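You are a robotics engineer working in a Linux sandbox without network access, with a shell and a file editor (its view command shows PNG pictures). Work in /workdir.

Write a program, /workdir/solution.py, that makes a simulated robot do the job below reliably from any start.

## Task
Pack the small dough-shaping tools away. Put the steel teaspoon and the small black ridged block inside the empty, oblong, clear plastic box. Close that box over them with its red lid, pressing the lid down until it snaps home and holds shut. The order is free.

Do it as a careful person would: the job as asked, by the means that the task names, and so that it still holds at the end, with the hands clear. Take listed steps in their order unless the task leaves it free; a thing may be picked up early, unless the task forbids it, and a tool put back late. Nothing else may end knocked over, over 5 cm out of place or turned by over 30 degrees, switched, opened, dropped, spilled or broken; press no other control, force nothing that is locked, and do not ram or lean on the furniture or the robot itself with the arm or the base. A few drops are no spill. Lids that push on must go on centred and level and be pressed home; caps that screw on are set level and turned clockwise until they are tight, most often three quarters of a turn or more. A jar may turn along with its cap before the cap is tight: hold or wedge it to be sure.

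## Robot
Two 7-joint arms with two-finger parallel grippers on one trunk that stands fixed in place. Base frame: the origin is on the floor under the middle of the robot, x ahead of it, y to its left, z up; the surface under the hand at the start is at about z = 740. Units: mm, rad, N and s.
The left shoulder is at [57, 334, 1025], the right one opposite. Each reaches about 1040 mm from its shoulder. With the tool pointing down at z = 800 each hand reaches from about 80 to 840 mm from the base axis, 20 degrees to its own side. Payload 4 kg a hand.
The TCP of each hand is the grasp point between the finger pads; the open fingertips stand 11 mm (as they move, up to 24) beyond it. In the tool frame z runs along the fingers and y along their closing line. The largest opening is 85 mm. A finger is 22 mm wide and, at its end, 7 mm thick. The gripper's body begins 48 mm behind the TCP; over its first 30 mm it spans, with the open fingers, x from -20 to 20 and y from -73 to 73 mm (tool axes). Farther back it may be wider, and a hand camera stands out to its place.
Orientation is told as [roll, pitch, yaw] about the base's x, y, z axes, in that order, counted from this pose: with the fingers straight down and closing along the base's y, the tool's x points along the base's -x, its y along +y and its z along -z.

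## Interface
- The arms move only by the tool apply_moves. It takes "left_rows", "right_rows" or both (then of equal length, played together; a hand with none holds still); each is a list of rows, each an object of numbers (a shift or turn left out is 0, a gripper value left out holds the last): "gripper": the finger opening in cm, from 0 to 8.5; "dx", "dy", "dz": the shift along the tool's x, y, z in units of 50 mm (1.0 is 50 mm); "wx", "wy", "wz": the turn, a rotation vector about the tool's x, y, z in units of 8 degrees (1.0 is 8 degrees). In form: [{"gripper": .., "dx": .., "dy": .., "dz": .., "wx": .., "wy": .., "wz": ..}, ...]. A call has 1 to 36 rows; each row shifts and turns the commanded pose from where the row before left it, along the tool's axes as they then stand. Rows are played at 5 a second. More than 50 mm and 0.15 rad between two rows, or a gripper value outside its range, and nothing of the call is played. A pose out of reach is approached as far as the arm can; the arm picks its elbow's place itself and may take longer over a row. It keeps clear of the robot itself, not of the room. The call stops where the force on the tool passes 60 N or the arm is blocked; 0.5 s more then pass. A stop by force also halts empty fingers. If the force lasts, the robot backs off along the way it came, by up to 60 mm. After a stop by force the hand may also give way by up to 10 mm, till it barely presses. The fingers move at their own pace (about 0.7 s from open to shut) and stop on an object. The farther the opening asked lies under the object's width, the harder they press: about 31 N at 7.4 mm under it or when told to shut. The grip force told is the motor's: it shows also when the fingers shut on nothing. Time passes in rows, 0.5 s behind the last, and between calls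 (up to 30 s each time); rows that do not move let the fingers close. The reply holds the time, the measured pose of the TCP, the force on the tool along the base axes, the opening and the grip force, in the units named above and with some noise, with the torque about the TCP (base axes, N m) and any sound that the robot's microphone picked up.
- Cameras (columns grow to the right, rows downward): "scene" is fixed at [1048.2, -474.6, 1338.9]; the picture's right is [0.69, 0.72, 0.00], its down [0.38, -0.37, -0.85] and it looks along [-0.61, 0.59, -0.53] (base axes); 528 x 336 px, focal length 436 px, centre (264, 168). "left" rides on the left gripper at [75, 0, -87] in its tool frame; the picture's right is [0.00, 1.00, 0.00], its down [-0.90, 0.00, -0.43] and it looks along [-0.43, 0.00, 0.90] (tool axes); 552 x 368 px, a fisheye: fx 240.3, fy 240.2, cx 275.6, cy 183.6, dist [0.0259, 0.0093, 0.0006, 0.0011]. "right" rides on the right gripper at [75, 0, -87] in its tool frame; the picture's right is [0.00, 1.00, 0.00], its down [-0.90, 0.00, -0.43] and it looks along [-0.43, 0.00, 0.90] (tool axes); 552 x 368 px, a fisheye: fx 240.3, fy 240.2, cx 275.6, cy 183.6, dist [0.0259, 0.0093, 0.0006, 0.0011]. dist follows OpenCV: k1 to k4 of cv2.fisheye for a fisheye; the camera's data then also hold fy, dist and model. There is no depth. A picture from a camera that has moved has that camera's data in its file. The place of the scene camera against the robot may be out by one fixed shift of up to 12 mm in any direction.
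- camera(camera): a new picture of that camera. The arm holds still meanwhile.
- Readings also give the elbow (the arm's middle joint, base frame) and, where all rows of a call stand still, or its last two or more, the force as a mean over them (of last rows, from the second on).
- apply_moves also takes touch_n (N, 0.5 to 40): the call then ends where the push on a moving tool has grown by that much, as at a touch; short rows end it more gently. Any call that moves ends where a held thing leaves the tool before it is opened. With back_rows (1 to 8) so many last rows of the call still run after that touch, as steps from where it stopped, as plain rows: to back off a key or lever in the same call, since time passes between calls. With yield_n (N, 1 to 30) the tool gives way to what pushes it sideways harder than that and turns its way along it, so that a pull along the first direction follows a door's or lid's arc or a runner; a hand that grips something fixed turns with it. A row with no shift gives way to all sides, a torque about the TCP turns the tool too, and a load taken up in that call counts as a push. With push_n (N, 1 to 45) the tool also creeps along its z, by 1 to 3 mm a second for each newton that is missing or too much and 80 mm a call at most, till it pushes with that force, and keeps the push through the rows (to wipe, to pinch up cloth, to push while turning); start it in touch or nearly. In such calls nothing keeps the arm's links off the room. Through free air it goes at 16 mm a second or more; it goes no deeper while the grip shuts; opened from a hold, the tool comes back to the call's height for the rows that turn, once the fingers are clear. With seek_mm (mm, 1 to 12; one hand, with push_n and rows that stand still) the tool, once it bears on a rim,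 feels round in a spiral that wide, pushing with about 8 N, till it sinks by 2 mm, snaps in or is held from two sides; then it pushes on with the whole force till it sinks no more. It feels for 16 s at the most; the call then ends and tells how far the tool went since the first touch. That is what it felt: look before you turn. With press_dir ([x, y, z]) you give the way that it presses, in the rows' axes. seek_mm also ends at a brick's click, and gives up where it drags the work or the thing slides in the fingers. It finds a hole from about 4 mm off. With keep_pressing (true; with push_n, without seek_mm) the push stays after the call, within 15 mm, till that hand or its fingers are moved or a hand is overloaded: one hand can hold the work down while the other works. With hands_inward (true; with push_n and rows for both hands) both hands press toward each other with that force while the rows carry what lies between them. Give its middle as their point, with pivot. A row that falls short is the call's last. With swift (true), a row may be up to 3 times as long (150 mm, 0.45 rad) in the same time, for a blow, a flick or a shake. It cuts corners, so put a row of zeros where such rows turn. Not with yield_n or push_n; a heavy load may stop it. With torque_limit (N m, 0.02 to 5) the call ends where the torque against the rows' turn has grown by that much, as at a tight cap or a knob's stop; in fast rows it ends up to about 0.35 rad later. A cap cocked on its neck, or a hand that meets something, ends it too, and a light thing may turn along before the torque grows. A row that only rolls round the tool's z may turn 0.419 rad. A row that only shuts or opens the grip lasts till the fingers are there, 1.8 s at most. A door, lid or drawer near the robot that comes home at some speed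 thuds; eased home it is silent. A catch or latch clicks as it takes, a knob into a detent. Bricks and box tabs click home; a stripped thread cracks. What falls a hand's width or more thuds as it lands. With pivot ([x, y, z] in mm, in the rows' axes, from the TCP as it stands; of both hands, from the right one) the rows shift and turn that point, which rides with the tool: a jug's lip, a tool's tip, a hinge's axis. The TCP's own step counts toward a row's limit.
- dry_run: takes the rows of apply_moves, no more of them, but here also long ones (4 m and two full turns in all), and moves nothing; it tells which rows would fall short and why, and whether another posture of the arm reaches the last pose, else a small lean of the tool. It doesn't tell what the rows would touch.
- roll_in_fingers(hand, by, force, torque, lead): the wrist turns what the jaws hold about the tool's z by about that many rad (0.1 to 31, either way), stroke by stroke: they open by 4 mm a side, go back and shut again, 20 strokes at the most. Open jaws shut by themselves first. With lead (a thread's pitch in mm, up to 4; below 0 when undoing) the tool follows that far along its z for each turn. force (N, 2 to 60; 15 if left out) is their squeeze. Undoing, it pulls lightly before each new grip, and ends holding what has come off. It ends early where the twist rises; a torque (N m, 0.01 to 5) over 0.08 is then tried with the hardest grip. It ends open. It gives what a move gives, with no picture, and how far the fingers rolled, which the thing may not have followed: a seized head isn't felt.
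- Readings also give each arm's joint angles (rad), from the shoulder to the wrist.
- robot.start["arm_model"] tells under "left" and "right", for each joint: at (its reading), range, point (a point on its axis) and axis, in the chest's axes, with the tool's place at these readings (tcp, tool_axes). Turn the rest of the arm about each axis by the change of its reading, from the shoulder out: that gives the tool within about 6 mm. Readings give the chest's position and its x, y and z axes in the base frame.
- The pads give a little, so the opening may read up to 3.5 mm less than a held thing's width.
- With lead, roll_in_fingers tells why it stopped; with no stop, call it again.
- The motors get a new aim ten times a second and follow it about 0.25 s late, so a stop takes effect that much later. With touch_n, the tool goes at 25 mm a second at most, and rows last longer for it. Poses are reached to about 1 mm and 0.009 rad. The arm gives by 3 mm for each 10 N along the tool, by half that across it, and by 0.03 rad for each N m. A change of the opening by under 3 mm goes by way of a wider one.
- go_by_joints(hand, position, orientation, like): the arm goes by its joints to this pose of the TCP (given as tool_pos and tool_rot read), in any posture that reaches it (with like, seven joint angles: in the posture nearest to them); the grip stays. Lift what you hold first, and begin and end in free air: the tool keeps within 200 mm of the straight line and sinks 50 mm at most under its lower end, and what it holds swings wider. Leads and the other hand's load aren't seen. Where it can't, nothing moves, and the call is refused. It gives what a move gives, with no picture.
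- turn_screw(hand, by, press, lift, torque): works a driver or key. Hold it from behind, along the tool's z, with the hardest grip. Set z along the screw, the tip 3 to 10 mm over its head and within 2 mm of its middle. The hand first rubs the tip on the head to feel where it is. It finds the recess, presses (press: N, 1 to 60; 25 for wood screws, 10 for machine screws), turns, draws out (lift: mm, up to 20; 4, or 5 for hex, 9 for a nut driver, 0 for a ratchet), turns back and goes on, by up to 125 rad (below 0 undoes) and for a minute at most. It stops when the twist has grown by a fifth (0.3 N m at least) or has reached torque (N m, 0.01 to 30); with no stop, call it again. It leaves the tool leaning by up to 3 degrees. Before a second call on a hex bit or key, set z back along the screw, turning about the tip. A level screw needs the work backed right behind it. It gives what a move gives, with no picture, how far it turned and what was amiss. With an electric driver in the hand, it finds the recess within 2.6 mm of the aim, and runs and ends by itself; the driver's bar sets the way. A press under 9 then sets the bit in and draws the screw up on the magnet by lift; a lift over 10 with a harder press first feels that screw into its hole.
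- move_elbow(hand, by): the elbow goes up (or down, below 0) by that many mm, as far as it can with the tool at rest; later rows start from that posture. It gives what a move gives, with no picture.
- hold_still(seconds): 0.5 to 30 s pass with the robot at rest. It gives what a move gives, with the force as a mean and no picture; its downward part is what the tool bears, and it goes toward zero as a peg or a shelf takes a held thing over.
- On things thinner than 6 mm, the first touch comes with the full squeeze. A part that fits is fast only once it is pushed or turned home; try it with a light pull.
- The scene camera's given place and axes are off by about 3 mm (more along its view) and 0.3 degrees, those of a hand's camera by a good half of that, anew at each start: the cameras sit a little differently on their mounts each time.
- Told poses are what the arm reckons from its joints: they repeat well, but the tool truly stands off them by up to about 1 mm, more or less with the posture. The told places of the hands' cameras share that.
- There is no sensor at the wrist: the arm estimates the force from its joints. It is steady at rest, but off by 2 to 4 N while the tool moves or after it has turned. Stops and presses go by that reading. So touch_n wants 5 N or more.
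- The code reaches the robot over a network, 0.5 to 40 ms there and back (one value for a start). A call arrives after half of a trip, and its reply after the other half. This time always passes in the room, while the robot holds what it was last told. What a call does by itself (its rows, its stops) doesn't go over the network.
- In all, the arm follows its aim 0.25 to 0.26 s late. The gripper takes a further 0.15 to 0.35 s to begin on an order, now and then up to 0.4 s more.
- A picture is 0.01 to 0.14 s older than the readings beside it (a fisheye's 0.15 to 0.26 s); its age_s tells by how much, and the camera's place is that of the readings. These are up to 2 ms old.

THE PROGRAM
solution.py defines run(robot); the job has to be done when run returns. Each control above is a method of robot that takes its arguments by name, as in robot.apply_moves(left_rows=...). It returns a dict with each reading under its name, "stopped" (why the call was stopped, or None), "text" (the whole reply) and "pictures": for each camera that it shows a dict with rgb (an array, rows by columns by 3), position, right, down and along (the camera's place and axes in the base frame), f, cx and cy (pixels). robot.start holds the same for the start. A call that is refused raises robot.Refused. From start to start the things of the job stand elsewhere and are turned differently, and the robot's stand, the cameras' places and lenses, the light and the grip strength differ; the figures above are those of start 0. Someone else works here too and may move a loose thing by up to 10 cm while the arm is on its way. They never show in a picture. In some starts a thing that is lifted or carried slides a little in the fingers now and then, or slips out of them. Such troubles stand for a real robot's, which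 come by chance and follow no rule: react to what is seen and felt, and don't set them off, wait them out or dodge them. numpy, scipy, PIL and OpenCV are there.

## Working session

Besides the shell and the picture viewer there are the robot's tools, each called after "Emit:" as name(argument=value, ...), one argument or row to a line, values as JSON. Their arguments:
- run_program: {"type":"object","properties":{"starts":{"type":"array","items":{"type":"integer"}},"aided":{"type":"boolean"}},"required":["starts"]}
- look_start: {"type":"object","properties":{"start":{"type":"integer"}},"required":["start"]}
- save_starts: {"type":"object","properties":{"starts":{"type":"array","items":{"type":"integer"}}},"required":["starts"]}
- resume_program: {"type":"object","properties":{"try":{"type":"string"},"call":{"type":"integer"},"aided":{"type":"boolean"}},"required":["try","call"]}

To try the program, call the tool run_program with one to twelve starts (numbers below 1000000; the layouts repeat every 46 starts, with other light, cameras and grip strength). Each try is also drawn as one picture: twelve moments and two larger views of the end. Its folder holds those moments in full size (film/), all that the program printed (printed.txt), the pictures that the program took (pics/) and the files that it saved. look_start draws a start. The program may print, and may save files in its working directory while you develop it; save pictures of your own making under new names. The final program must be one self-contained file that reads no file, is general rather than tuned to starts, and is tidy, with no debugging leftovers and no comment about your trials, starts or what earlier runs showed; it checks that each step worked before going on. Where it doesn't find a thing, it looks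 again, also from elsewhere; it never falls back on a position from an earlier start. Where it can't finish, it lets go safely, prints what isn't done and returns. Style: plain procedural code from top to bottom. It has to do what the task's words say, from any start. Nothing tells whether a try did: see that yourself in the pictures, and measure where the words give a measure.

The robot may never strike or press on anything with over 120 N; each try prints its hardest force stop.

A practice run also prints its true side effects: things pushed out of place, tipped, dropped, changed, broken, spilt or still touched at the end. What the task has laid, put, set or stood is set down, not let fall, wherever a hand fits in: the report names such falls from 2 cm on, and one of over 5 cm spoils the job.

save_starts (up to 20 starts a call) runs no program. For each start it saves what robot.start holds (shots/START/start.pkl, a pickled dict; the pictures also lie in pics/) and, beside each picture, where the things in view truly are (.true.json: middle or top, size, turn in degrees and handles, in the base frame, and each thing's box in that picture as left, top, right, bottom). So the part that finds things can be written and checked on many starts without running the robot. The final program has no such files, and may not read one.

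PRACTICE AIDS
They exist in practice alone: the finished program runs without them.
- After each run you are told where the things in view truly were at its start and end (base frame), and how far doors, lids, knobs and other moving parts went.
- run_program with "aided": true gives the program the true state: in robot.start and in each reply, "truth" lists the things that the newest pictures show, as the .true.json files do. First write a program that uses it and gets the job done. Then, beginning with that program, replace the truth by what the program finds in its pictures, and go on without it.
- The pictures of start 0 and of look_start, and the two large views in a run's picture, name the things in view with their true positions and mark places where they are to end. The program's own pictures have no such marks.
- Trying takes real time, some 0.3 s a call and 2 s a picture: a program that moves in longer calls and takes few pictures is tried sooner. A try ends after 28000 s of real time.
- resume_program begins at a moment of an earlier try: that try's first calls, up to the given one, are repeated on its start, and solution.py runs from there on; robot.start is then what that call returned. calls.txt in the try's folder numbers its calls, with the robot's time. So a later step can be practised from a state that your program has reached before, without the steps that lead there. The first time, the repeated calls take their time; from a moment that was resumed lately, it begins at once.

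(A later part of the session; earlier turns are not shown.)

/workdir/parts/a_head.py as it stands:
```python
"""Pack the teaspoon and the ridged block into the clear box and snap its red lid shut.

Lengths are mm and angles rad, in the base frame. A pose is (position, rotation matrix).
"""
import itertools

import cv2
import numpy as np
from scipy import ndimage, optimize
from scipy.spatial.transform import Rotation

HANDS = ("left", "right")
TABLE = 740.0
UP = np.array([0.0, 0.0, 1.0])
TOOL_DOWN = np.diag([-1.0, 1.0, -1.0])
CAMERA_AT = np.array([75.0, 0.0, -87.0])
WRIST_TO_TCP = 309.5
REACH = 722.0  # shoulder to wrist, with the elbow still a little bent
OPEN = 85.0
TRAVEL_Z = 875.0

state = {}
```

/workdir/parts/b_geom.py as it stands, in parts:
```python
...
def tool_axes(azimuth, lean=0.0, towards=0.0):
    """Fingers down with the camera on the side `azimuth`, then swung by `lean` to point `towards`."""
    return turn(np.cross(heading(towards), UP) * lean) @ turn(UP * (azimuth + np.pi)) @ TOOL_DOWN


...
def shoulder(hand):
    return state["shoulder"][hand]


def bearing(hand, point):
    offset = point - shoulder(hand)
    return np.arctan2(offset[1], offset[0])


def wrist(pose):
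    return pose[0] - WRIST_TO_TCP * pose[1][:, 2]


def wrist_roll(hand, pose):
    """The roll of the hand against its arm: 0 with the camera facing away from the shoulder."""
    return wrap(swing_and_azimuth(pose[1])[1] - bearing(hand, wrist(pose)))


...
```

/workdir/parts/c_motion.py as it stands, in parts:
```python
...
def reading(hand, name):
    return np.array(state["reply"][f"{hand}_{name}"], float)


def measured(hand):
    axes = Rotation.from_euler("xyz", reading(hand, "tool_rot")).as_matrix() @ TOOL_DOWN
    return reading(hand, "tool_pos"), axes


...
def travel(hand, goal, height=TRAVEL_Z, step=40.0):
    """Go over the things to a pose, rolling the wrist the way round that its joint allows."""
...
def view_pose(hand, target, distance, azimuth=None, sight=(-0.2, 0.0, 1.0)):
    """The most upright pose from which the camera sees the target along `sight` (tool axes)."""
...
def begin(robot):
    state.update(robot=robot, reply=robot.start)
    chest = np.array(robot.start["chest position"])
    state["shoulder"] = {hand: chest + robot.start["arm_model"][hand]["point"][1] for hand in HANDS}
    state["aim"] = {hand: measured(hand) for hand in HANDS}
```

View /workdir/dev/m1.png

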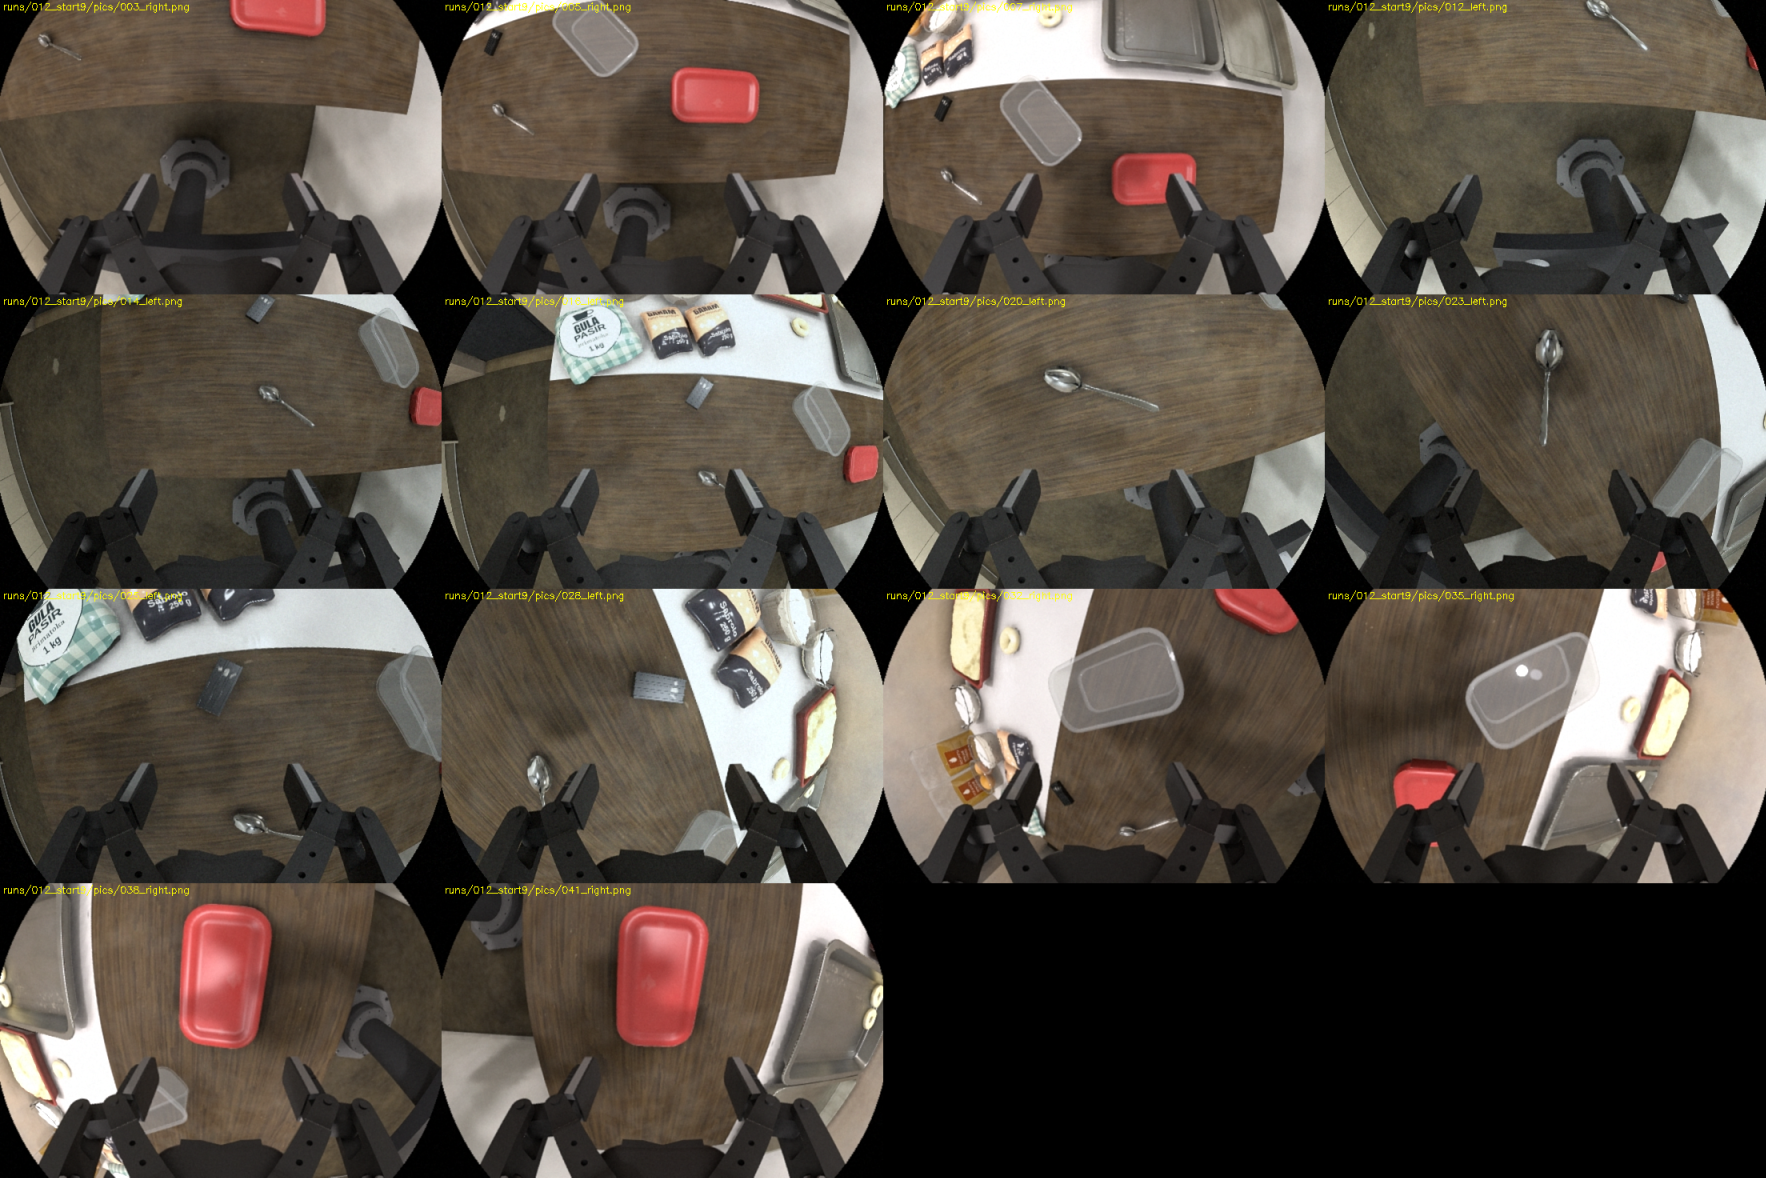

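Emit:
run_program(
  starts=[0,1,2,3,6,8,10,12,15,16,17,19],
  aided=true,
)

```text
start 0: the program ran to its end; ended at 60 s after 31 calls; force stops 0; side effects: none; picture: runs/013_start0/film.png
truly, at the start (base frame, mm): teaspoon middle [714.0, 323.0, 747.0], turned -166.0 degrees; food box top [695.0, 55.0, 744.0], turned 147.0 degrees; small ridged block middle [591.0, 205.0, 746.0], turned 74.0 degrees; food box middle [695.0, 55.0, 770.0], turned 147.0 degrees; lid middle [680.0, -220.0, 753.0], turned -90.0 degrees
truly, at the end (base frame, mm): teaspoon middle [714.0, 323.0, 747.0], turned -166.0 degrees; food box top [695.0, 55.0, 744.0], turned 147.0 degrees; small ridged block middle [591.0, 205.0, 746.0], turned 74.0 degrees; food box middle [695.0, 55.0, 770.0], turned 147.0 degrees; lid middle [680.0, -220.0, 753.0], turned -90.0 degrees; steel tray middle [1075.0, -245.0, 761.0], turned -91.0 degrees; small piece of dough middle [1031.0, 0.0, 749.0]

start 1: the program ran to its end; ended at 60 s after 31 calls; force stops 0; side effects: none; picture: runs/013_start1/film.png
truly, at the start (base frame, mm): teaspoon middle [728.0, 209.0, 747.0], turned 90.0 degrees; food box top [623.0, 20.0, 744.0], turned -101.0 degrees; small ridged block middle [630.0, 249.0, 746.0], turned -102.0 degrees; food box middle [623.0, 20.0, 770.0], turned -101.0 degrees; lid middle [730.0, -220.0, 753.0], turned -90.0 degrees
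truly, at the end (base frame, mm): teaspoon middle [728.0, 209.0, 747.0], turned 90.0 degrees; food box top [623.0, 20.0, 744.0], turned -101.0 degrees; small ridged block middle [630.0, 249.0, 746.0], turned -102.0 degrees; food box middle [623.0, 20.0, 770.0], turned -101.0 degrees; lid middle [730.0, -220.0, 753.0], turned -90.0 degrees; steel tray middle [1126.0, -244.0, 761.0], turned -91.0 degrees

start 2: the program ran to its end; ended at 64 s after 31 calls; force stops 0; side effects: none; picture: runs/013_start2/film.png
truly, at the start (base frame, mm): teaspoon middle [796.0, 145.0, 747.0], turned -128.0 degrees; food box top [620.0, -25.0, 744.0], turned 106.0 degrees; small ridged block middle [871.0, -193.0, 746.0], turned -80.0 degrees; food box middle [620.0, -25.0, 770.0], turned 106.0 degrees; lid middle [730.0, -270.0, 753.0], turned -90.0 degrees
truly, at the end (base frame, mm): teaspoon middle [796.0, 145.0, 747.0], turned -128.0 degrees; food box top [620.0, -25.0, 744.0], turned 106.0 degrees; small ridged block middle [871.0, -193.0, 746.0], turned -80.0 degrees; food box middle [620.0, -25.0, 770.0], turned 106.0 degrees; lid middle [730.0, -270.0, 753.0], turned -90.0 degrees; steel tray middle [1125.0, -295.0, 761.0], turned -91.0 degrees

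start 3: the program ran to its end; ended at 63 s after 33 calls; force stops 0; side effects: none; picture: runs/013_start3/film.png
truly, at the start (base frame, mm): teaspoon middle [965.0, 156.0, 747.0], turned 156.0 degrees; food box top [803.0, 85.0, 744.0], turned -66.0 degrees; small ridged block middle [929.0, -10.0, 746.0], turned -98.0 degrees; food box middle [803.0, 85.0, 770.0], turned -66.0 degrees; lid middle [730.0, -170.0, 753.0], turned -90.0 degrees
truly, at the end (base frame, mm): teaspoon middle [965.0, 156.0, 747.0], turned 156.0 degrees; food box top [803.0, 85.0, 744.0], turned -66.0 degrees; small ridged block middle [929.0, -10.0, 746.0], turned -98.0 degrees; food box middle [803.0, 85.0, 770.0], turned -66.0 degrees; lid middle [730.0, -170.0, 753.0], turned -90.0 degrees; steel tray middle [1125.0, -195.0, 761.0], turned -91.0 degrees; small piece of dough middle [1081.0, 50.0, 749.0]
teaspoon fell short
teaspoon fell short
food box fell short
food box fell short

start 6: the program ran to its end; ended at 61 s after 31 calls; force stops 0; side effects: none; picture: runs/013_start6/film.png
truly, at the start (base frame, mm): teaspoon middle [619.0, 371.0, 747.0], turned 32.0 degrees; food box top [691.0, -1.0, 744.0], turned 140.0 degrees; small ridged block middle [913.0, 142.0, 746.0], turned -7.0 degrees; food box middle [691.0, -1.0, 770.0], turned 140.0 degrees; lid middle [730.0, -220.0, 753.0], turned -90.0 degrees
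truly, at the end (base frame, mm): teaspoon middle [619.0, 371.0, 747.0], turned 32.0 degrees; food box top [691.0, -1.0, 744.0], turned 140.0 degrees; small ridged block middle [913.0, 142.0, 746.0], turned -7.0 degrees; food box middle [691.0, -1.0, 770.0], turned 140.0 degrees; lid middle [730.0, -220.0, 753.0], turned -90.0 degrees; steel tray middle [1125.0, -245.0, 761.0], turned -91.0 degrees

start 8: the program ran to its end; ended at 62 s after 31 calls; force stops 0; side effects: none; picture: runs/013_start8/film.png
truly, at the start (base frame, mm): teaspoon middle [808.0, 209.0, 747.0], turned 165.0 degrees; food box top [582.0, 253.0, 744.0], turned -48.0 degrees; small ridged block middle [709.0, 438.0, 746.0], turned -141.0 degrees; food box middle [582.0, 253.0, 770.0], turned -48.0 degrees
truly, at the end (base frame, mm): teaspoon middle [808.0, 209.0, 747.0], turned 165.0 degrees; food box top [582.0, 253.0, 744.0], turned -48.0 degrees; small ridged block middle [709.0, 438.0, 746.0], turned -141.0 degrees; food box middle [582.0, 253.0, 770.0], turned -48.0 degrees; lid middle [680.0, -220.0, 753.0], turned -90.0 degrees; steel tray middle [1075.0, -245.0, 761.0], turned -91.0 degrees; small piece of dough middle [1031.0, 0.0, 749.0]

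start 10: the program ran to its end; ended at 60 s after 31 calls; force stops 0; side effects: none; picture: runs/013_start10/film.png
truly, at the start (base frame, mm): teaspoon middle [669.0, 198.0, 747.0], turned 27.0 degrees; food box top [880.0, 148.0, 744.0], turned 8.0 degrees; small ridged block middle [702.0, 350.0, 746.0], turned -21.0 degrees; food box middle [880.0, 148.0, 770.0], turned 8.0 degrees; lid middle [730.0, -170.0, 753.0], turned -90.0 degrees
truly, at the end (base frame, mm): teaspoon middle [669.0, 198.0, 747.0], turned 27.0 degrees; food box top [880.0, 148.0, 744.0], turned 8.0 degrees; small ridged block middle [702.0, 350.0, 746.0], turned -21.0 degrees; food box middle [880.0, 148.0, 770.0], turned 8.0 degrees; lid middle [730.0, -170.0, 753.0], turned -90.0 degrees; steel tray middle [1125.0, -195.0, 761.0], turned -91.0 degrees; small piece of dough middle [1081.0, 50.0, 749.0]

start 12: the program ran to its end; ended at 61 s after 31 calls; force stops 0; side effects: none; picture: runs/013_start12/film.png
truly, at the start (base frame, mm): teaspoon middle [795.0, 267.0, 747.0], turned 51.0 degrees; food box top [655.0, -173.0, 744.0], turned -88.0 degrees; small ridged block middle [726.0, 143.0, 746.0], turned 67.0 degrees; food box middle [655.0, -173.0, 770.0], turned -88.0 degrees; lid middle [780.0, -220.0, 753.0], turned -90.0 degrees
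truly, at the end (base frame, mm): teaspoon middle [795.0, 267.0, 747.0], turned 51.0 degrees; food box top [655.0, -173.0, 744.0], turned -88.0 degrees; small ridged block middle [726.0, 143.0, 746.0], turned 67.0 degrees; food box middle [655.0, -173.0, 770.0], turned -88.0 degrees; lid middle [780.0, -220.0, 753.0], turned -90.0 degrees; steel tray middle [1175.0, -245.0, 761.0], turned -91.0 degrees

start 15: the program ran to its end; ended at 62 s after 31 calls; force stops 0; side effects: none; picture: runs/013_start15/film.png
truly, at the start (base frame, mm): teaspoon middle [702.0, 559.0, 747.0], turned -146.0 degrees; food box top [700.0, 212.0, 744.0], turned -34.0 degrees; small ridged block middle [904.0, 501.0, 746.0], turned -56.0 degrees; food box middle [700.0, 212.0, 770.0], turned -34.0 degrees
truly, at the end (base frame, mm): teaspoon middle [702.0, 559.0, 747.0], turned -146.0 degrees; food box top [700.0, 212.0, 744.0], turned -34.0 degrees; small ridged block middle [904.0, 501.0, 746.0], turned -56.0 degrees; food box middle [700.0, 212.0, 770.0], turned -34.0 degrees; lid middle [780.0, -220.0, 753.0], turned -90.0 degrees; steel tray middle [1175.0, -245.0, 761.0], turned -91.0 degrees

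start 16: the program ran to its end; ended at 61 s after 31 calls; force stops 0; side effects: none; picture: runs/013_start16/film.png
truly, at the start (base frame, mm): teaspoon middle [786.0, 315.0, 747.0], turned 93.0 degrees; food box top [672.0, 217.0, 744.0], turned -90.0 degrees; small ridged block middle [914.0, 252.0, 746.0], turned 109.0 degrees; food box middle [672.0, 217.0, 770.0], turned -90.0 degrees
truly, at the end (base frame, mm): teaspoon middle [786.0, 315.0, 747.0], turned 93.0 degrees; food box top [672.0, 217.0, 744.0], turned -90.0 degrees; small ridged block middle [914.0, 252.0, 746.0], turned 109.0 degrees; food box middle [672.0, 217.0, 770.0], turned -90.0 degrees; lid middle [730.0, -270.0, 753.0], turned -90.0 degrees; steel tray middle [1125.0, -295.0, 761.0], turned -91.0 degrees

start 17: the program ran to its end; ended at 63 s after 31 calls; force stops 0; side effects: none; picture: runs/013_start17/film.png
truly, at the start (base frame, mm): teaspoon middle [682.0, 319.0, 747.0], turned 180.0 degrees; food box top [781.0, 106.0, 744.0], turned -69.0 degrees; small ridged block middle [886.0, 307.0, 746.0], turned -60.0 degrees; food box middle [781.0, 106.0, 770.0], turned -69.0 degrees
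truly, at the end (base frame, mm): teaspoon middle [682.0, 319.0, 747.0], turned 180.0 degrees; food box top [781.0, 106.0, 744.0], turned -69.0 degrees; small ridged block middle [886.0, 307.0, 746.0], turned -60.0 degrees; food box middle [781.0, 106.0, 770.0], turned -69.0 degrees; lid middle [780.0, -220.0, 753.0], turned -90.0 degrees; steel tray middle [1175.0, -245.0, 761.0], turned -91.0 degrees

start 19: the program ran to its end; ended at 60 s after 31 calls; force stops 0; side effects: none; picture: runs/013_start19/film.png
truly, at the start (base frame, mm): teaspoon middle [566.0, 372.0, 747.0], turned -160.0 degrees; food box top [590.0, 139.0, 744.0], turned 1.0 degrees; small ridged block middle [974.0, 88.0, 746.0], turned -74.0 degrees; food box middle [590.0, 139.0, 770.0], turned 1.0 degrees; lid middle [680.0, -220.0, 753.0], turned -90.0 degrees
truly, at the end (base frame, mm): teaspoon middle [566.0, 372.0, 747.0], turned -160.0 degrees; food box top [590.0, 139.0, 744.0], turned 1.0 degrees; small ridged block middle [974.0, 88.0, 746.0], turned -74.0 degrees; food box middle [590.0, 139.0, 770.0], turned 1.0 degrees; lid middle [680.0, -220.0, 753.0], turned -90.0 degrees; steel tray middle [1075.0, -245.0, 761.0], turned -91.0 degrees; small piece of dough middle [1031.0, 0.0, 749.0]
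```

Emit:
run_program(
  starts=[22,23,24,25,29],
  aided=true,
)

```text
start 22: the program ran to its end; ended at 61 s after 31 calls; force stops 0; side effects: none; picture: runs/014_start22/film.png
truly, at the start (base frame, mm): teaspoon middle [612.0, 430.0, 747.0], turned -170.0 degrees; food box top [724.0, 184.0, 744.0], turned -123.0 degrees; small ridged block middle [915.0, 266.0, 746.0], turned 85.0 degrees; food box middle [724.0, 184.0, 770.0], turned -123.0 degrees
truly, at the end (base frame, mm): teaspoon middle [612.0, 430.0, 747.0], turned -170.0 degrees; food box top [724.0, 184.0, 744.0], turned -123.0 degrees; small ridged block middle [915.0, 266.0, 746.0], turned 85.0 degrees; food box middle [724.0, 184.0, 770.0], turned -123.0 degrees; lid middle [730.0, -170.0, 753.0], turned -90.0 degrees; steel tray middle [1125.0, -195.0, 761.0], turned -91.0 degrees; small piece of dough middle [1081.0, 50.0, 749.0]

start 23: the program ran to its end; ended at 60 s after 31 calls; force stops 0; side effects: none; picture: runs/014_start23/film.png
truly, at the start (base frame, mm): teaspoon middle [856.0, 371.0, 747.0], turned -25.0 degrees; food box top [685.0, 305.0, 744.0], turned 53.0 degrees; small ridged block middle [705.0, 466.0, 746.0], turned -138.0 degrees; food box middle [685.0, 305.0, 770.0], turned 53.0 degrees
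truly, at the end (base frame, mm): teaspoon middle [856.0, 371.0, 747.0], turned -25.0 degrees; food box top [685.0, 305.0, 744.0], turned 53.0 degrees; small ridged block middle [705.0, 466.0, 746.0], turned -138.0 degrees; food box middle [685.0, 305.0, 770.0], turned 53.0 degrees; lid middle [730.0, -170.0, 753.0], turned -90.0 degrees; steel tray middle [1125.0, -195.0, 761.0], turned -91.0 degrees; small piece of dough middle [1081.0, 50.0, 749.0]

start 24: the program ran to its end; ended at 61 s after 31 calls; force stops 0; side effects: none; picture: runs/014_start24/film.png
truly, at the start (base frame, mm): teaspoon middle [738.0, 289.0, 747.0], turned 172.0 degrees; food box top [742.0, 95.0, 744.0], turned -92.0 degrees; small ridged block middle [649.0, 105.0, 746.0], turned -72.0 degrees; food box middle [742.0, 95.0, 770.0], turned -92.0 degrees; lid middle [680.0, -220.0, 753.0], turned -90.0 degrees
truly, at the end (base frame, mm): teaspoon middle [738.0, 289.0, 747.0], turned 172.0 degrees; food box top [742.0, 95.0, 744.0], turned -92.0 degrees; small ridged block middle [649.0, 105.0, 746.0], turned -72.0 degrees; food box middle [742.0, 95.0, 770.0], turned -92.0 degrees; lid middle [680.0, -220.0, 753.0], turned -90.0 degrees; steel tray middle [1076.0, -244.0, 761.0], turned -91.0 degrees; small piece of dough middle [1031.0, 0.0, 749.0]

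start 25: the program ran to its end; ended at 60 s after 31 calls; force stops 0; side effects: none; picture: runs/014_start25/film.png
truly, at the start (base frame, mm): teaspoon middle [679.0, 318.0, 747.0], turned -65.0 degrees; food box top [899.0, 42.0, 744.0], turned -9.0 degrees; small ridged block middle [789.0, 342.0, 746.0], turned 123.0 degrees; food box middle [899.0, 42.0, 770.0], turned -9.0 degrees; lid middle [680.0, -170.0, 753.0], turned -90.0 degrees
truly, at the end (base frame, mm): teaspoon middle [679.0, 318.0, 747.0], turned -65.0 degrees; food box top [899.0, 42.0, 744.0], turned -9.0 degrees; small ridged block middle [789.0, 342.0, 746.0], turned 123.0 degrees; food box middle [899.0, 42.0, 770.0], turned -9.0 degrees; lid middle [680.0, -170.0, 753.0], turned -90.0 degrees; steel tray middle [1075.0, -195.0, 761.0], turned -91.0 degrees; small piece of dough middle [1031.0, 50.0, 749.0]

start 29: the program ran to its end; ended at 62 s after 31 calls; force stops 0; side effects: none; picture: runs/014_start29/film.png
truly, at the start (base frame, mm): teaspoon middle [736.0, 141.0, 747.0], turned -51.0 degrees; food box top [866.0, -52.0, 744.0], turned 179.0 degrees; small ridged block middle [849.0, 108.0, 746.0], turned 42.0 degrees; food box middle [866.0, -52.0, 770.0], turned 179.0 degrees
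truly, at the end (base frame, mm): teaspoon middle [736.0, 141.0, 747.0], turned -51.0 degrees; food box top [866.0, -52.0, 744.0], turned 179.0 degrees; small ridged block middle [849.0, 108.0, 746.0], turned 42.0 degrees; food box middle [866.0, -52.0, 770.0], turned 179.0 degrees; lid middle [730.0, -270.0, 753.0], turned -90.0 degrees; steel tray middle [1125.0, -295.0, 761.0], turned -91.0 degrees
```

```bash
cd /workdir; cat runs/01[234]_*/printed.txt | sort | uniq -c
```

```text
      2 food box fell short
      2 teaspoon fell short
```

```bash
cd /workdir; cp solution.py dev/collect.py
cat parts/a_head.py parts/b_geom.py parts/c_motion.py > solution.py; cat >> solution.py <<'E'
np.set_printoptions(precision=2,suppress=True,linewidth=200)
def run(robot):
    begin(robot)
    hand='left'
    def rep(tag,goal):
        s=travel(hand,goal)
        m=measured(hand)
        print(tag,s,goal[0],m[0]-goal[0],'wrist',np.linalg.norm(wrist(m)-shoulder(hand)).round(),reading(hand,'joint angles'),'elbow',reading(hand,'elbow'),'roll',wrist_roll(hand,goal).round(2))
        print([l for l in state['reply']['text'].split('\n') if not l.startswith(('left_','right_','chest','clock'))])
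    for x,lean in ((600,0),(720,10),(820,24)):
        rep('survey',(np.array([x,300,1000.]),tool_axes(0,np.radians(lean),0)))
    rep('park',(np.array([480,380,1000.]),tool_axes(0)))
    for c,azs in (([965,156,754],(0,1.3)),([929,-10,753],()),([803,85,801],(-np.pi/2,np.pi/2))):
        c=np.array(c,float); b=bearing(hand,c)
        for az in azs:
            rep('view',view_pose(hand,c,210,b+az))
E
```

```text
(no output)
```

Emit:
run_program(
  starts=[3],
  aided=true,
)

```text
start 3: the program ran to its end; ended at 20 s after 8 calls; force stops 0; side effects: none; picture: runs/015_start3/film.png
truly, at the start (base frame, mm): teaspoon middle [965.0, 156.0, 747.0], turned 156.0 degrees; food box top [803.0, 85.0, 744.0], turned -66.0 degrees; small ridged block middle [929.0, -10.0, 746.0], turned -98.0 degrees; food box middle [803.0, 85.0, 770.0], turned -66.0 degrees; lid middle [730.0, -170.0, 753.0], turned -90.0 degrees
truly, at the end (base frame, mm): teaspoon middle [965.0, 156.0, 747.0], turned 156.0 degrees; food box top [803.0, 85.0, 744.0], turned -66.0 degrees; small ridged block middle [929.0, -10.0, 746.0], turned -98.0 degrees; food box middle [803.0, 85.0, 770.0], turned -66.0 degrees; salt bag middle [1037.0, 295.0, 756.0], turned -62.0 degrees; small piece of dough middle [1081.0, 50.0, 749.0]; salt bag middle [1019.0, 392.0, 756.0], turned -80.0 degrees; clear plastic tub middle [1139.0, 354.0, 770.0], turned -90.0 degrees; lid middle [730.0, -170.0, 753.0], turned -90.0 degrees; batch of dough middle [1227.0, 63.0, 767.0]; red plastic tray middle [1224.0, 61.0, 759.0], turned -91.0 degrees; glass bowl middle [1240.0, 254.0, 768.0], turned -90.0 degrees; sugar bag middle [1016.0, 542.0, 766.0], turned -70.0 degrees
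survey None [ 600.  300. 1000.] [ 0.2 -0.5  0.1] wrist 609.0 [ 2.77 -0.68  2.38  1.21  0.45  1.42 -0.34] elbow [ 309.9  410.  1354.1] roll 0.05
["left joints allow a turn about the tool's z of: [3.84, -2.967]"]
survey None [ 720.  300. 1000.] [ 0.4 -0.6  0.6] wrist 665.0 [ 2.88 -0.84  2.42  0.89  0.57  1.38 -0.29] elbow [ 366.  393. 1307.] roll 0.04
["left joints allow a turn about the tool's z of: [3.491, -2.967]"]
survey None [ 820.  300. 1000.] [-0.1 -0.5  0.8] wrist 682.0 [ 2.93 -0.93  2.44  0.76  0.65  1.17 -0.27] elbow [ 390.9  383.  1279.1] roll 0.04
["left joints allow a turn about the tool's z of: [3.491, -2.967]"]
park None [ 480.  380. 1000.] [-0.5 -0.7  0.7] wrist 506.0 [ 2.37 -0.4   2.29  1.66  0.32  1.22 -0.16] elbow [ 186.   430.1 1414.1] roll -0.13
["left joints allow a turn about the tool's z of: [4.014, -3.142]"]
view fell short [887.11 170.68 848.89] [-25.11  13.42  34.51] wrist 706.0 [ 3.06 -1.36  1.65  0.56  1.51  1.33 -0.31] elbow [ 470.1  351.9 1119.9] roll 0.0
['left hand out of reach, approached as far as the arm can: row 13 (row 13: joint 1 at its end (1 is at the shoulder); short by 29.0 mm and 0.017 rad)', "left joints allow a turn about the tool's z of: [3.316, -2.618]"]
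view fell short [892.83 136.45 852.47] [-26.33  41.65  29.33] wrist 705.0 [ 3.06 -1.38  1.6   0.57  1.57  1.32 -0.54] elbow [ 471.   351.1 1112. ] roll 1.35
['left hand out of reach, approached as far as the arm can: row 3 (row 3: joint 1 at its end (1 is at the shoulder); short by 4.0 mm and 0.052 rad)', "left joints allow a turn about the tool's z of: [3.491, -2.443]"]
view fell short [789.97 124.81 917.32] [ 70.03  50.49 -32.82] wrist 703.0 [ 3.06 -1.37  1.6   0.59  1.56  1.33 -0.41] elbow [ 469.9  352.9 1115. ] roll -1.62
['left hand out of reach, approached as far as the arm can: row 3 (row 3: joint 1 at its end (1 is at the shoulder); short by 6.0 mm and 0.122 rad)', "left joints allow a turn about the tool's z of: [3.316, -2.618]"]
view fell short [769.01  60.51 917.32] [ 86.89 112.29 -31.32] wrist 702.0 [ 3.06 -1.36  1.6   0.6   1.56  1.34 -0.48] elbow [ 469.9  351.9 1117.1] roll 1.62
['left hand out of reach, approached as far as the arm can: row 2 (row 2: joint 1 at its end (1 is at the shoulder); short by 8.0 mm and 0.052 rad)', "left joints allow a turn about the tool's z of: [3.491, -2.443]"]
```

```bash
cd /workdir && ls && cat parts/a_head.py parts/b_geom.py parts/c_motion.py
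```

```text
dev
parts
pics
runs
shots
solution.py
start0
"""Pack the teaspoon and the ridged block into the clear box and snap its red lid shut.

Lengths are mm and angles rad, in the base frame. A pose is (position, rotation matrix).
"""
import itertools

import cv2
import numpy as np
from scipy import ndimage, optimize
from scipy.spatial.transform import Rotation

HANDS = ("left", "right")
TABLE = 740.0
UP = np.array([0.0, 0.0, 1.0])
TOOL_DOWN = np.diag([-1.0, 1.0, -1.0])
CAMERA_AT = np.array([75.0, 0.0, -87.0])
WRIST_TO_TCP = 309.5
REACH = 722.0  # shoulder to wrist, with the elbow still a little bent
OPEN = 85.0
TRAVEL_Z = 875.0

state = {}


# ---------------------------------------------------------------- geometry

def turn(vector):
    return Rotation.from_rotvec(vector).as_matrix()


def heading(angle):
    return np.array([np.cos(angle), np.sin(angle), 0.0])


def wrap(angle):
    return (angle + np.pi) % (2 * np.pi) - np.pi


def tool_axes(azimuth, lean=0.0, towards=0.0):
    """Fingers down with the camera on the side `azimuth`, then swung by `lean` to point `towards`."""
    return turn(np.cross(heading(towards), UP) * lean) @ turn(UP * (azimuth + np.pi)) @ TOOL_DOWN


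def swing_and_azimuth(axes):
    """The inverse of tool_axes: the swing as a rotation vector, and the camera's azimuth."""
    normal = np.cross(-UP, axes[:, 2])
    size = np.linalg.norm(normal)
    swing = normal * np.arctan2(size, -axes[2, 2]) / max(size, 1e-9)
    camera_side = turn(-swing) @ axes[:, 0]
    return swing, np.arctan2(camera_side[1], camera_side[0])


def tip_length(opening):
    """How far the fingertips stand beyond the TCP; they swing on their links."""
    return np.sqrt(57.5 ** 2 - (opening / 2 - 5.5) ** 2) - 33.0


def gripper_blocks(opening):
    """The gripper as blocks (low corner, high corner) in the tool frame."""
    half, tip = opening / 2, tip_length(opening)
    side = [((-11, half, tip - 20), (11, half + 8, tip)),
            ((-12, half, tip - 42), (12, half + 15, tip - 20)),
            ((-20, half, tip - 60), (20, half + 31, tip - 42)),
            ((-20, half, -78), (20, max(half + 31, 64), tip - 60))]
    mirrored = [((a[0], -b[1], a[2]), (b[0], -a[1], b[2])) for a, b in side]
    return side + mirrored + [((-20, -40, -78), (20, 40, -54)), ((-40, -45, -200), (40, 45, -70))]


def block_points(low, high, spacing):
    counts = [int(np.ceil((b - a) / spacing)) + 1 for a, b in zip(low, high)]
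    return np.array(list(itertools.product(*map(np.linspace, low, high, counts))))


def shoulder(hand):
    return state["shoulder"][hand]


def bearing(hand, point):
    offset = point - shoulder(hand)
    return np.arctan2(offset[1], offset[0])


def wrist(pose):
    return pose[0] - WRIST_TO_TCP * pose[1][:, 2]


def wrist_roll(hand, pose):
    """The roll of the hand against its arm: 0 with the camera facing away from the shoulder."""
    return wrap(swing_and_azimuth(pose[1])[1] - bearing(hand, wrist(pose)))


def reachable(hand, pose, spare=0.0):
    return (np.linalg.norm(wrist(pose) - shoulder(hand)) < REACH - spare
            and abs(wrist_roll(hand, pose)) < 2.45)


def raised(pose, height):
    return pose[0] + UP * height, pose[1]


# ---------------------------------------------------------------- motion

def reading(hand, name):
    return np.array(state["reply"][f"{hand}_{name}"], float)


def measured(hand):
    axes = Rotation.from_euler("xyz", reading(hand, "tool_rot")).as_matrix() @ TOOL_DOWN
    return reading(hand, "tool_pos"), axes


def rows_between(start, end, step, angle):
    spin = Rotation.from_matrix(start[1].T @ end[1]).as_rotvec()
    count = int(max(1, np.ceil(np.linalg.norm(end[0] - start[0]) / step),
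                    np.ceil(np.linalg.norm(spin) / angle)))
    rows = []
    for i in range(count):
        shift = (start[1] @ turn(spin * i / count)).T @ (end[0] - start[0])
        values = np.r_[shift / 50, spin / np.radians(8)] / count
        rows.append(dict(zip(("dx", "dy", "dz", "wx", "wy", "wz"), values.tolist())))
    return rows


def follow(hand, poses, step=40.0, angle=0.14, **options):
    """Move straight from pose to pose. Returns why the hand stopped short, or None."""
    stops = [state["aim"][hand]] + list(poses)
    rows = [row for a, b in zip(stops, stops[1:]) for row in rows_between(a, b, step, angle)]
    state["aim"][hand] = stops[-1]
    for first in range(0, len(rows), 36):
        state["reply"] = state["robot"].apply_moves(**{f"{hand}_rows": rows[first:first + 36]}, **options)
        if state["reply"]["stopped"]:
            state["aim"][hand] = measured(hand)
            return state["reply"]["stopped"]
    return None


def set_opening(hand, opening):
    state["reply"] = state["robot"].apply_moves(**{f"{hand}_rows": [{"gripper": opening / 10}]})
    if state["reply"]["stopped"]:
        state["aim"][hand] = measured(hand)
    return float(reading(hand, "grip_width"))


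def within_reach(hand, pose):
    """The pose, drawn level towards the shoulder as far as the arm needs."""
    offset = wrist(pose) - shoulder(hand)
    level = np.hypot(*offset[:2])
    excess = max(0.0, level - np.sqrt((REACH + 4) ** 2 - offset[2] ** 2))
    return pose[0] - excess * offset * [1, 1, 0] / level, pose[1]


def travel(hand, goal, height=TRAVEL_Z, step=40.0):
    """Go over the things to a pose, rolling the wrist the way round that its joint allows."""
    start = state["aim"][hand]
    joints = reading(hand, "joint angles")
    roll = (joints[6] + joints[4] * np.cos(joints[5])) * (1 if hand == "right" else -1)
    swing_a, azimuth_a = swing_and_azimuth(start[1])
    expected = bearing(hand, wrist(start)) + roll
    azimuth_a = expected + wrap(azimuth_a - expected)
    swing_b = swing_and_azimuth(goal[1])[0]
    azimuth_b = bearing(hand, wrist(goal)) + wrist_roll(hand, goal)
    a, b = (p + UP * max(0.0, height - p[2]) for p in (start[0], goal[0]))
    count = 1 + int(max(np.linalg.norm(b - a) / step,
                        np.hypot(azimuth_b - azimuth_a, np.linalg.norm(swing_b - swing_a)) / 0.13))
    way = [within_reach(hand, (a + (b - a) * s,
                               turn(swing_a + (swing_b - swing_a) * s)
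                               @ tool_axes(azimuth_a + (azimuth_b - azimuth_a) * s)))
           for s in np.linspace(0, 1, count + 1)]
    stopped = follow(hand, way + [goal], step=step + 5)
    if not stopped and np.linalg.norm(measured(hand)[0] - goal[0]) > 8:
        state["aim"][hand] = measured(hand)
        return "fell short"
    return stopped


def view_pose(hand, target, distance, azimuth=None, sight=(-0.2, 0.0, 1.0)):
    """The most upright pose from which the camera sees the target along `sight` (tool axes)."""
    towards = bearing(hand, target)
    sight = np.array(sight) / np.linalg.norm(sight)
    for lean in np.radians(np.arange(0, 61, 3)):
        axes = tool_axes(towards if azimuth is None else azimuth, lean, towards)
        pose = target - axes @ (sight * distance + CAMERA_AT), axes
        if reachable(hand, pose):
            return pose
    return None


def begin(robot):
    state.update(robot=robot, reply=robot.start)
    chest = np.array(robot.start["chest position"])
    state["shoulder"] = {hand: chest + robot.start["arm_model"][hand]["point"][1] for hand in HANDS}
    state["aim"] = {hand: measured(hand) for hand in HANDS}
```

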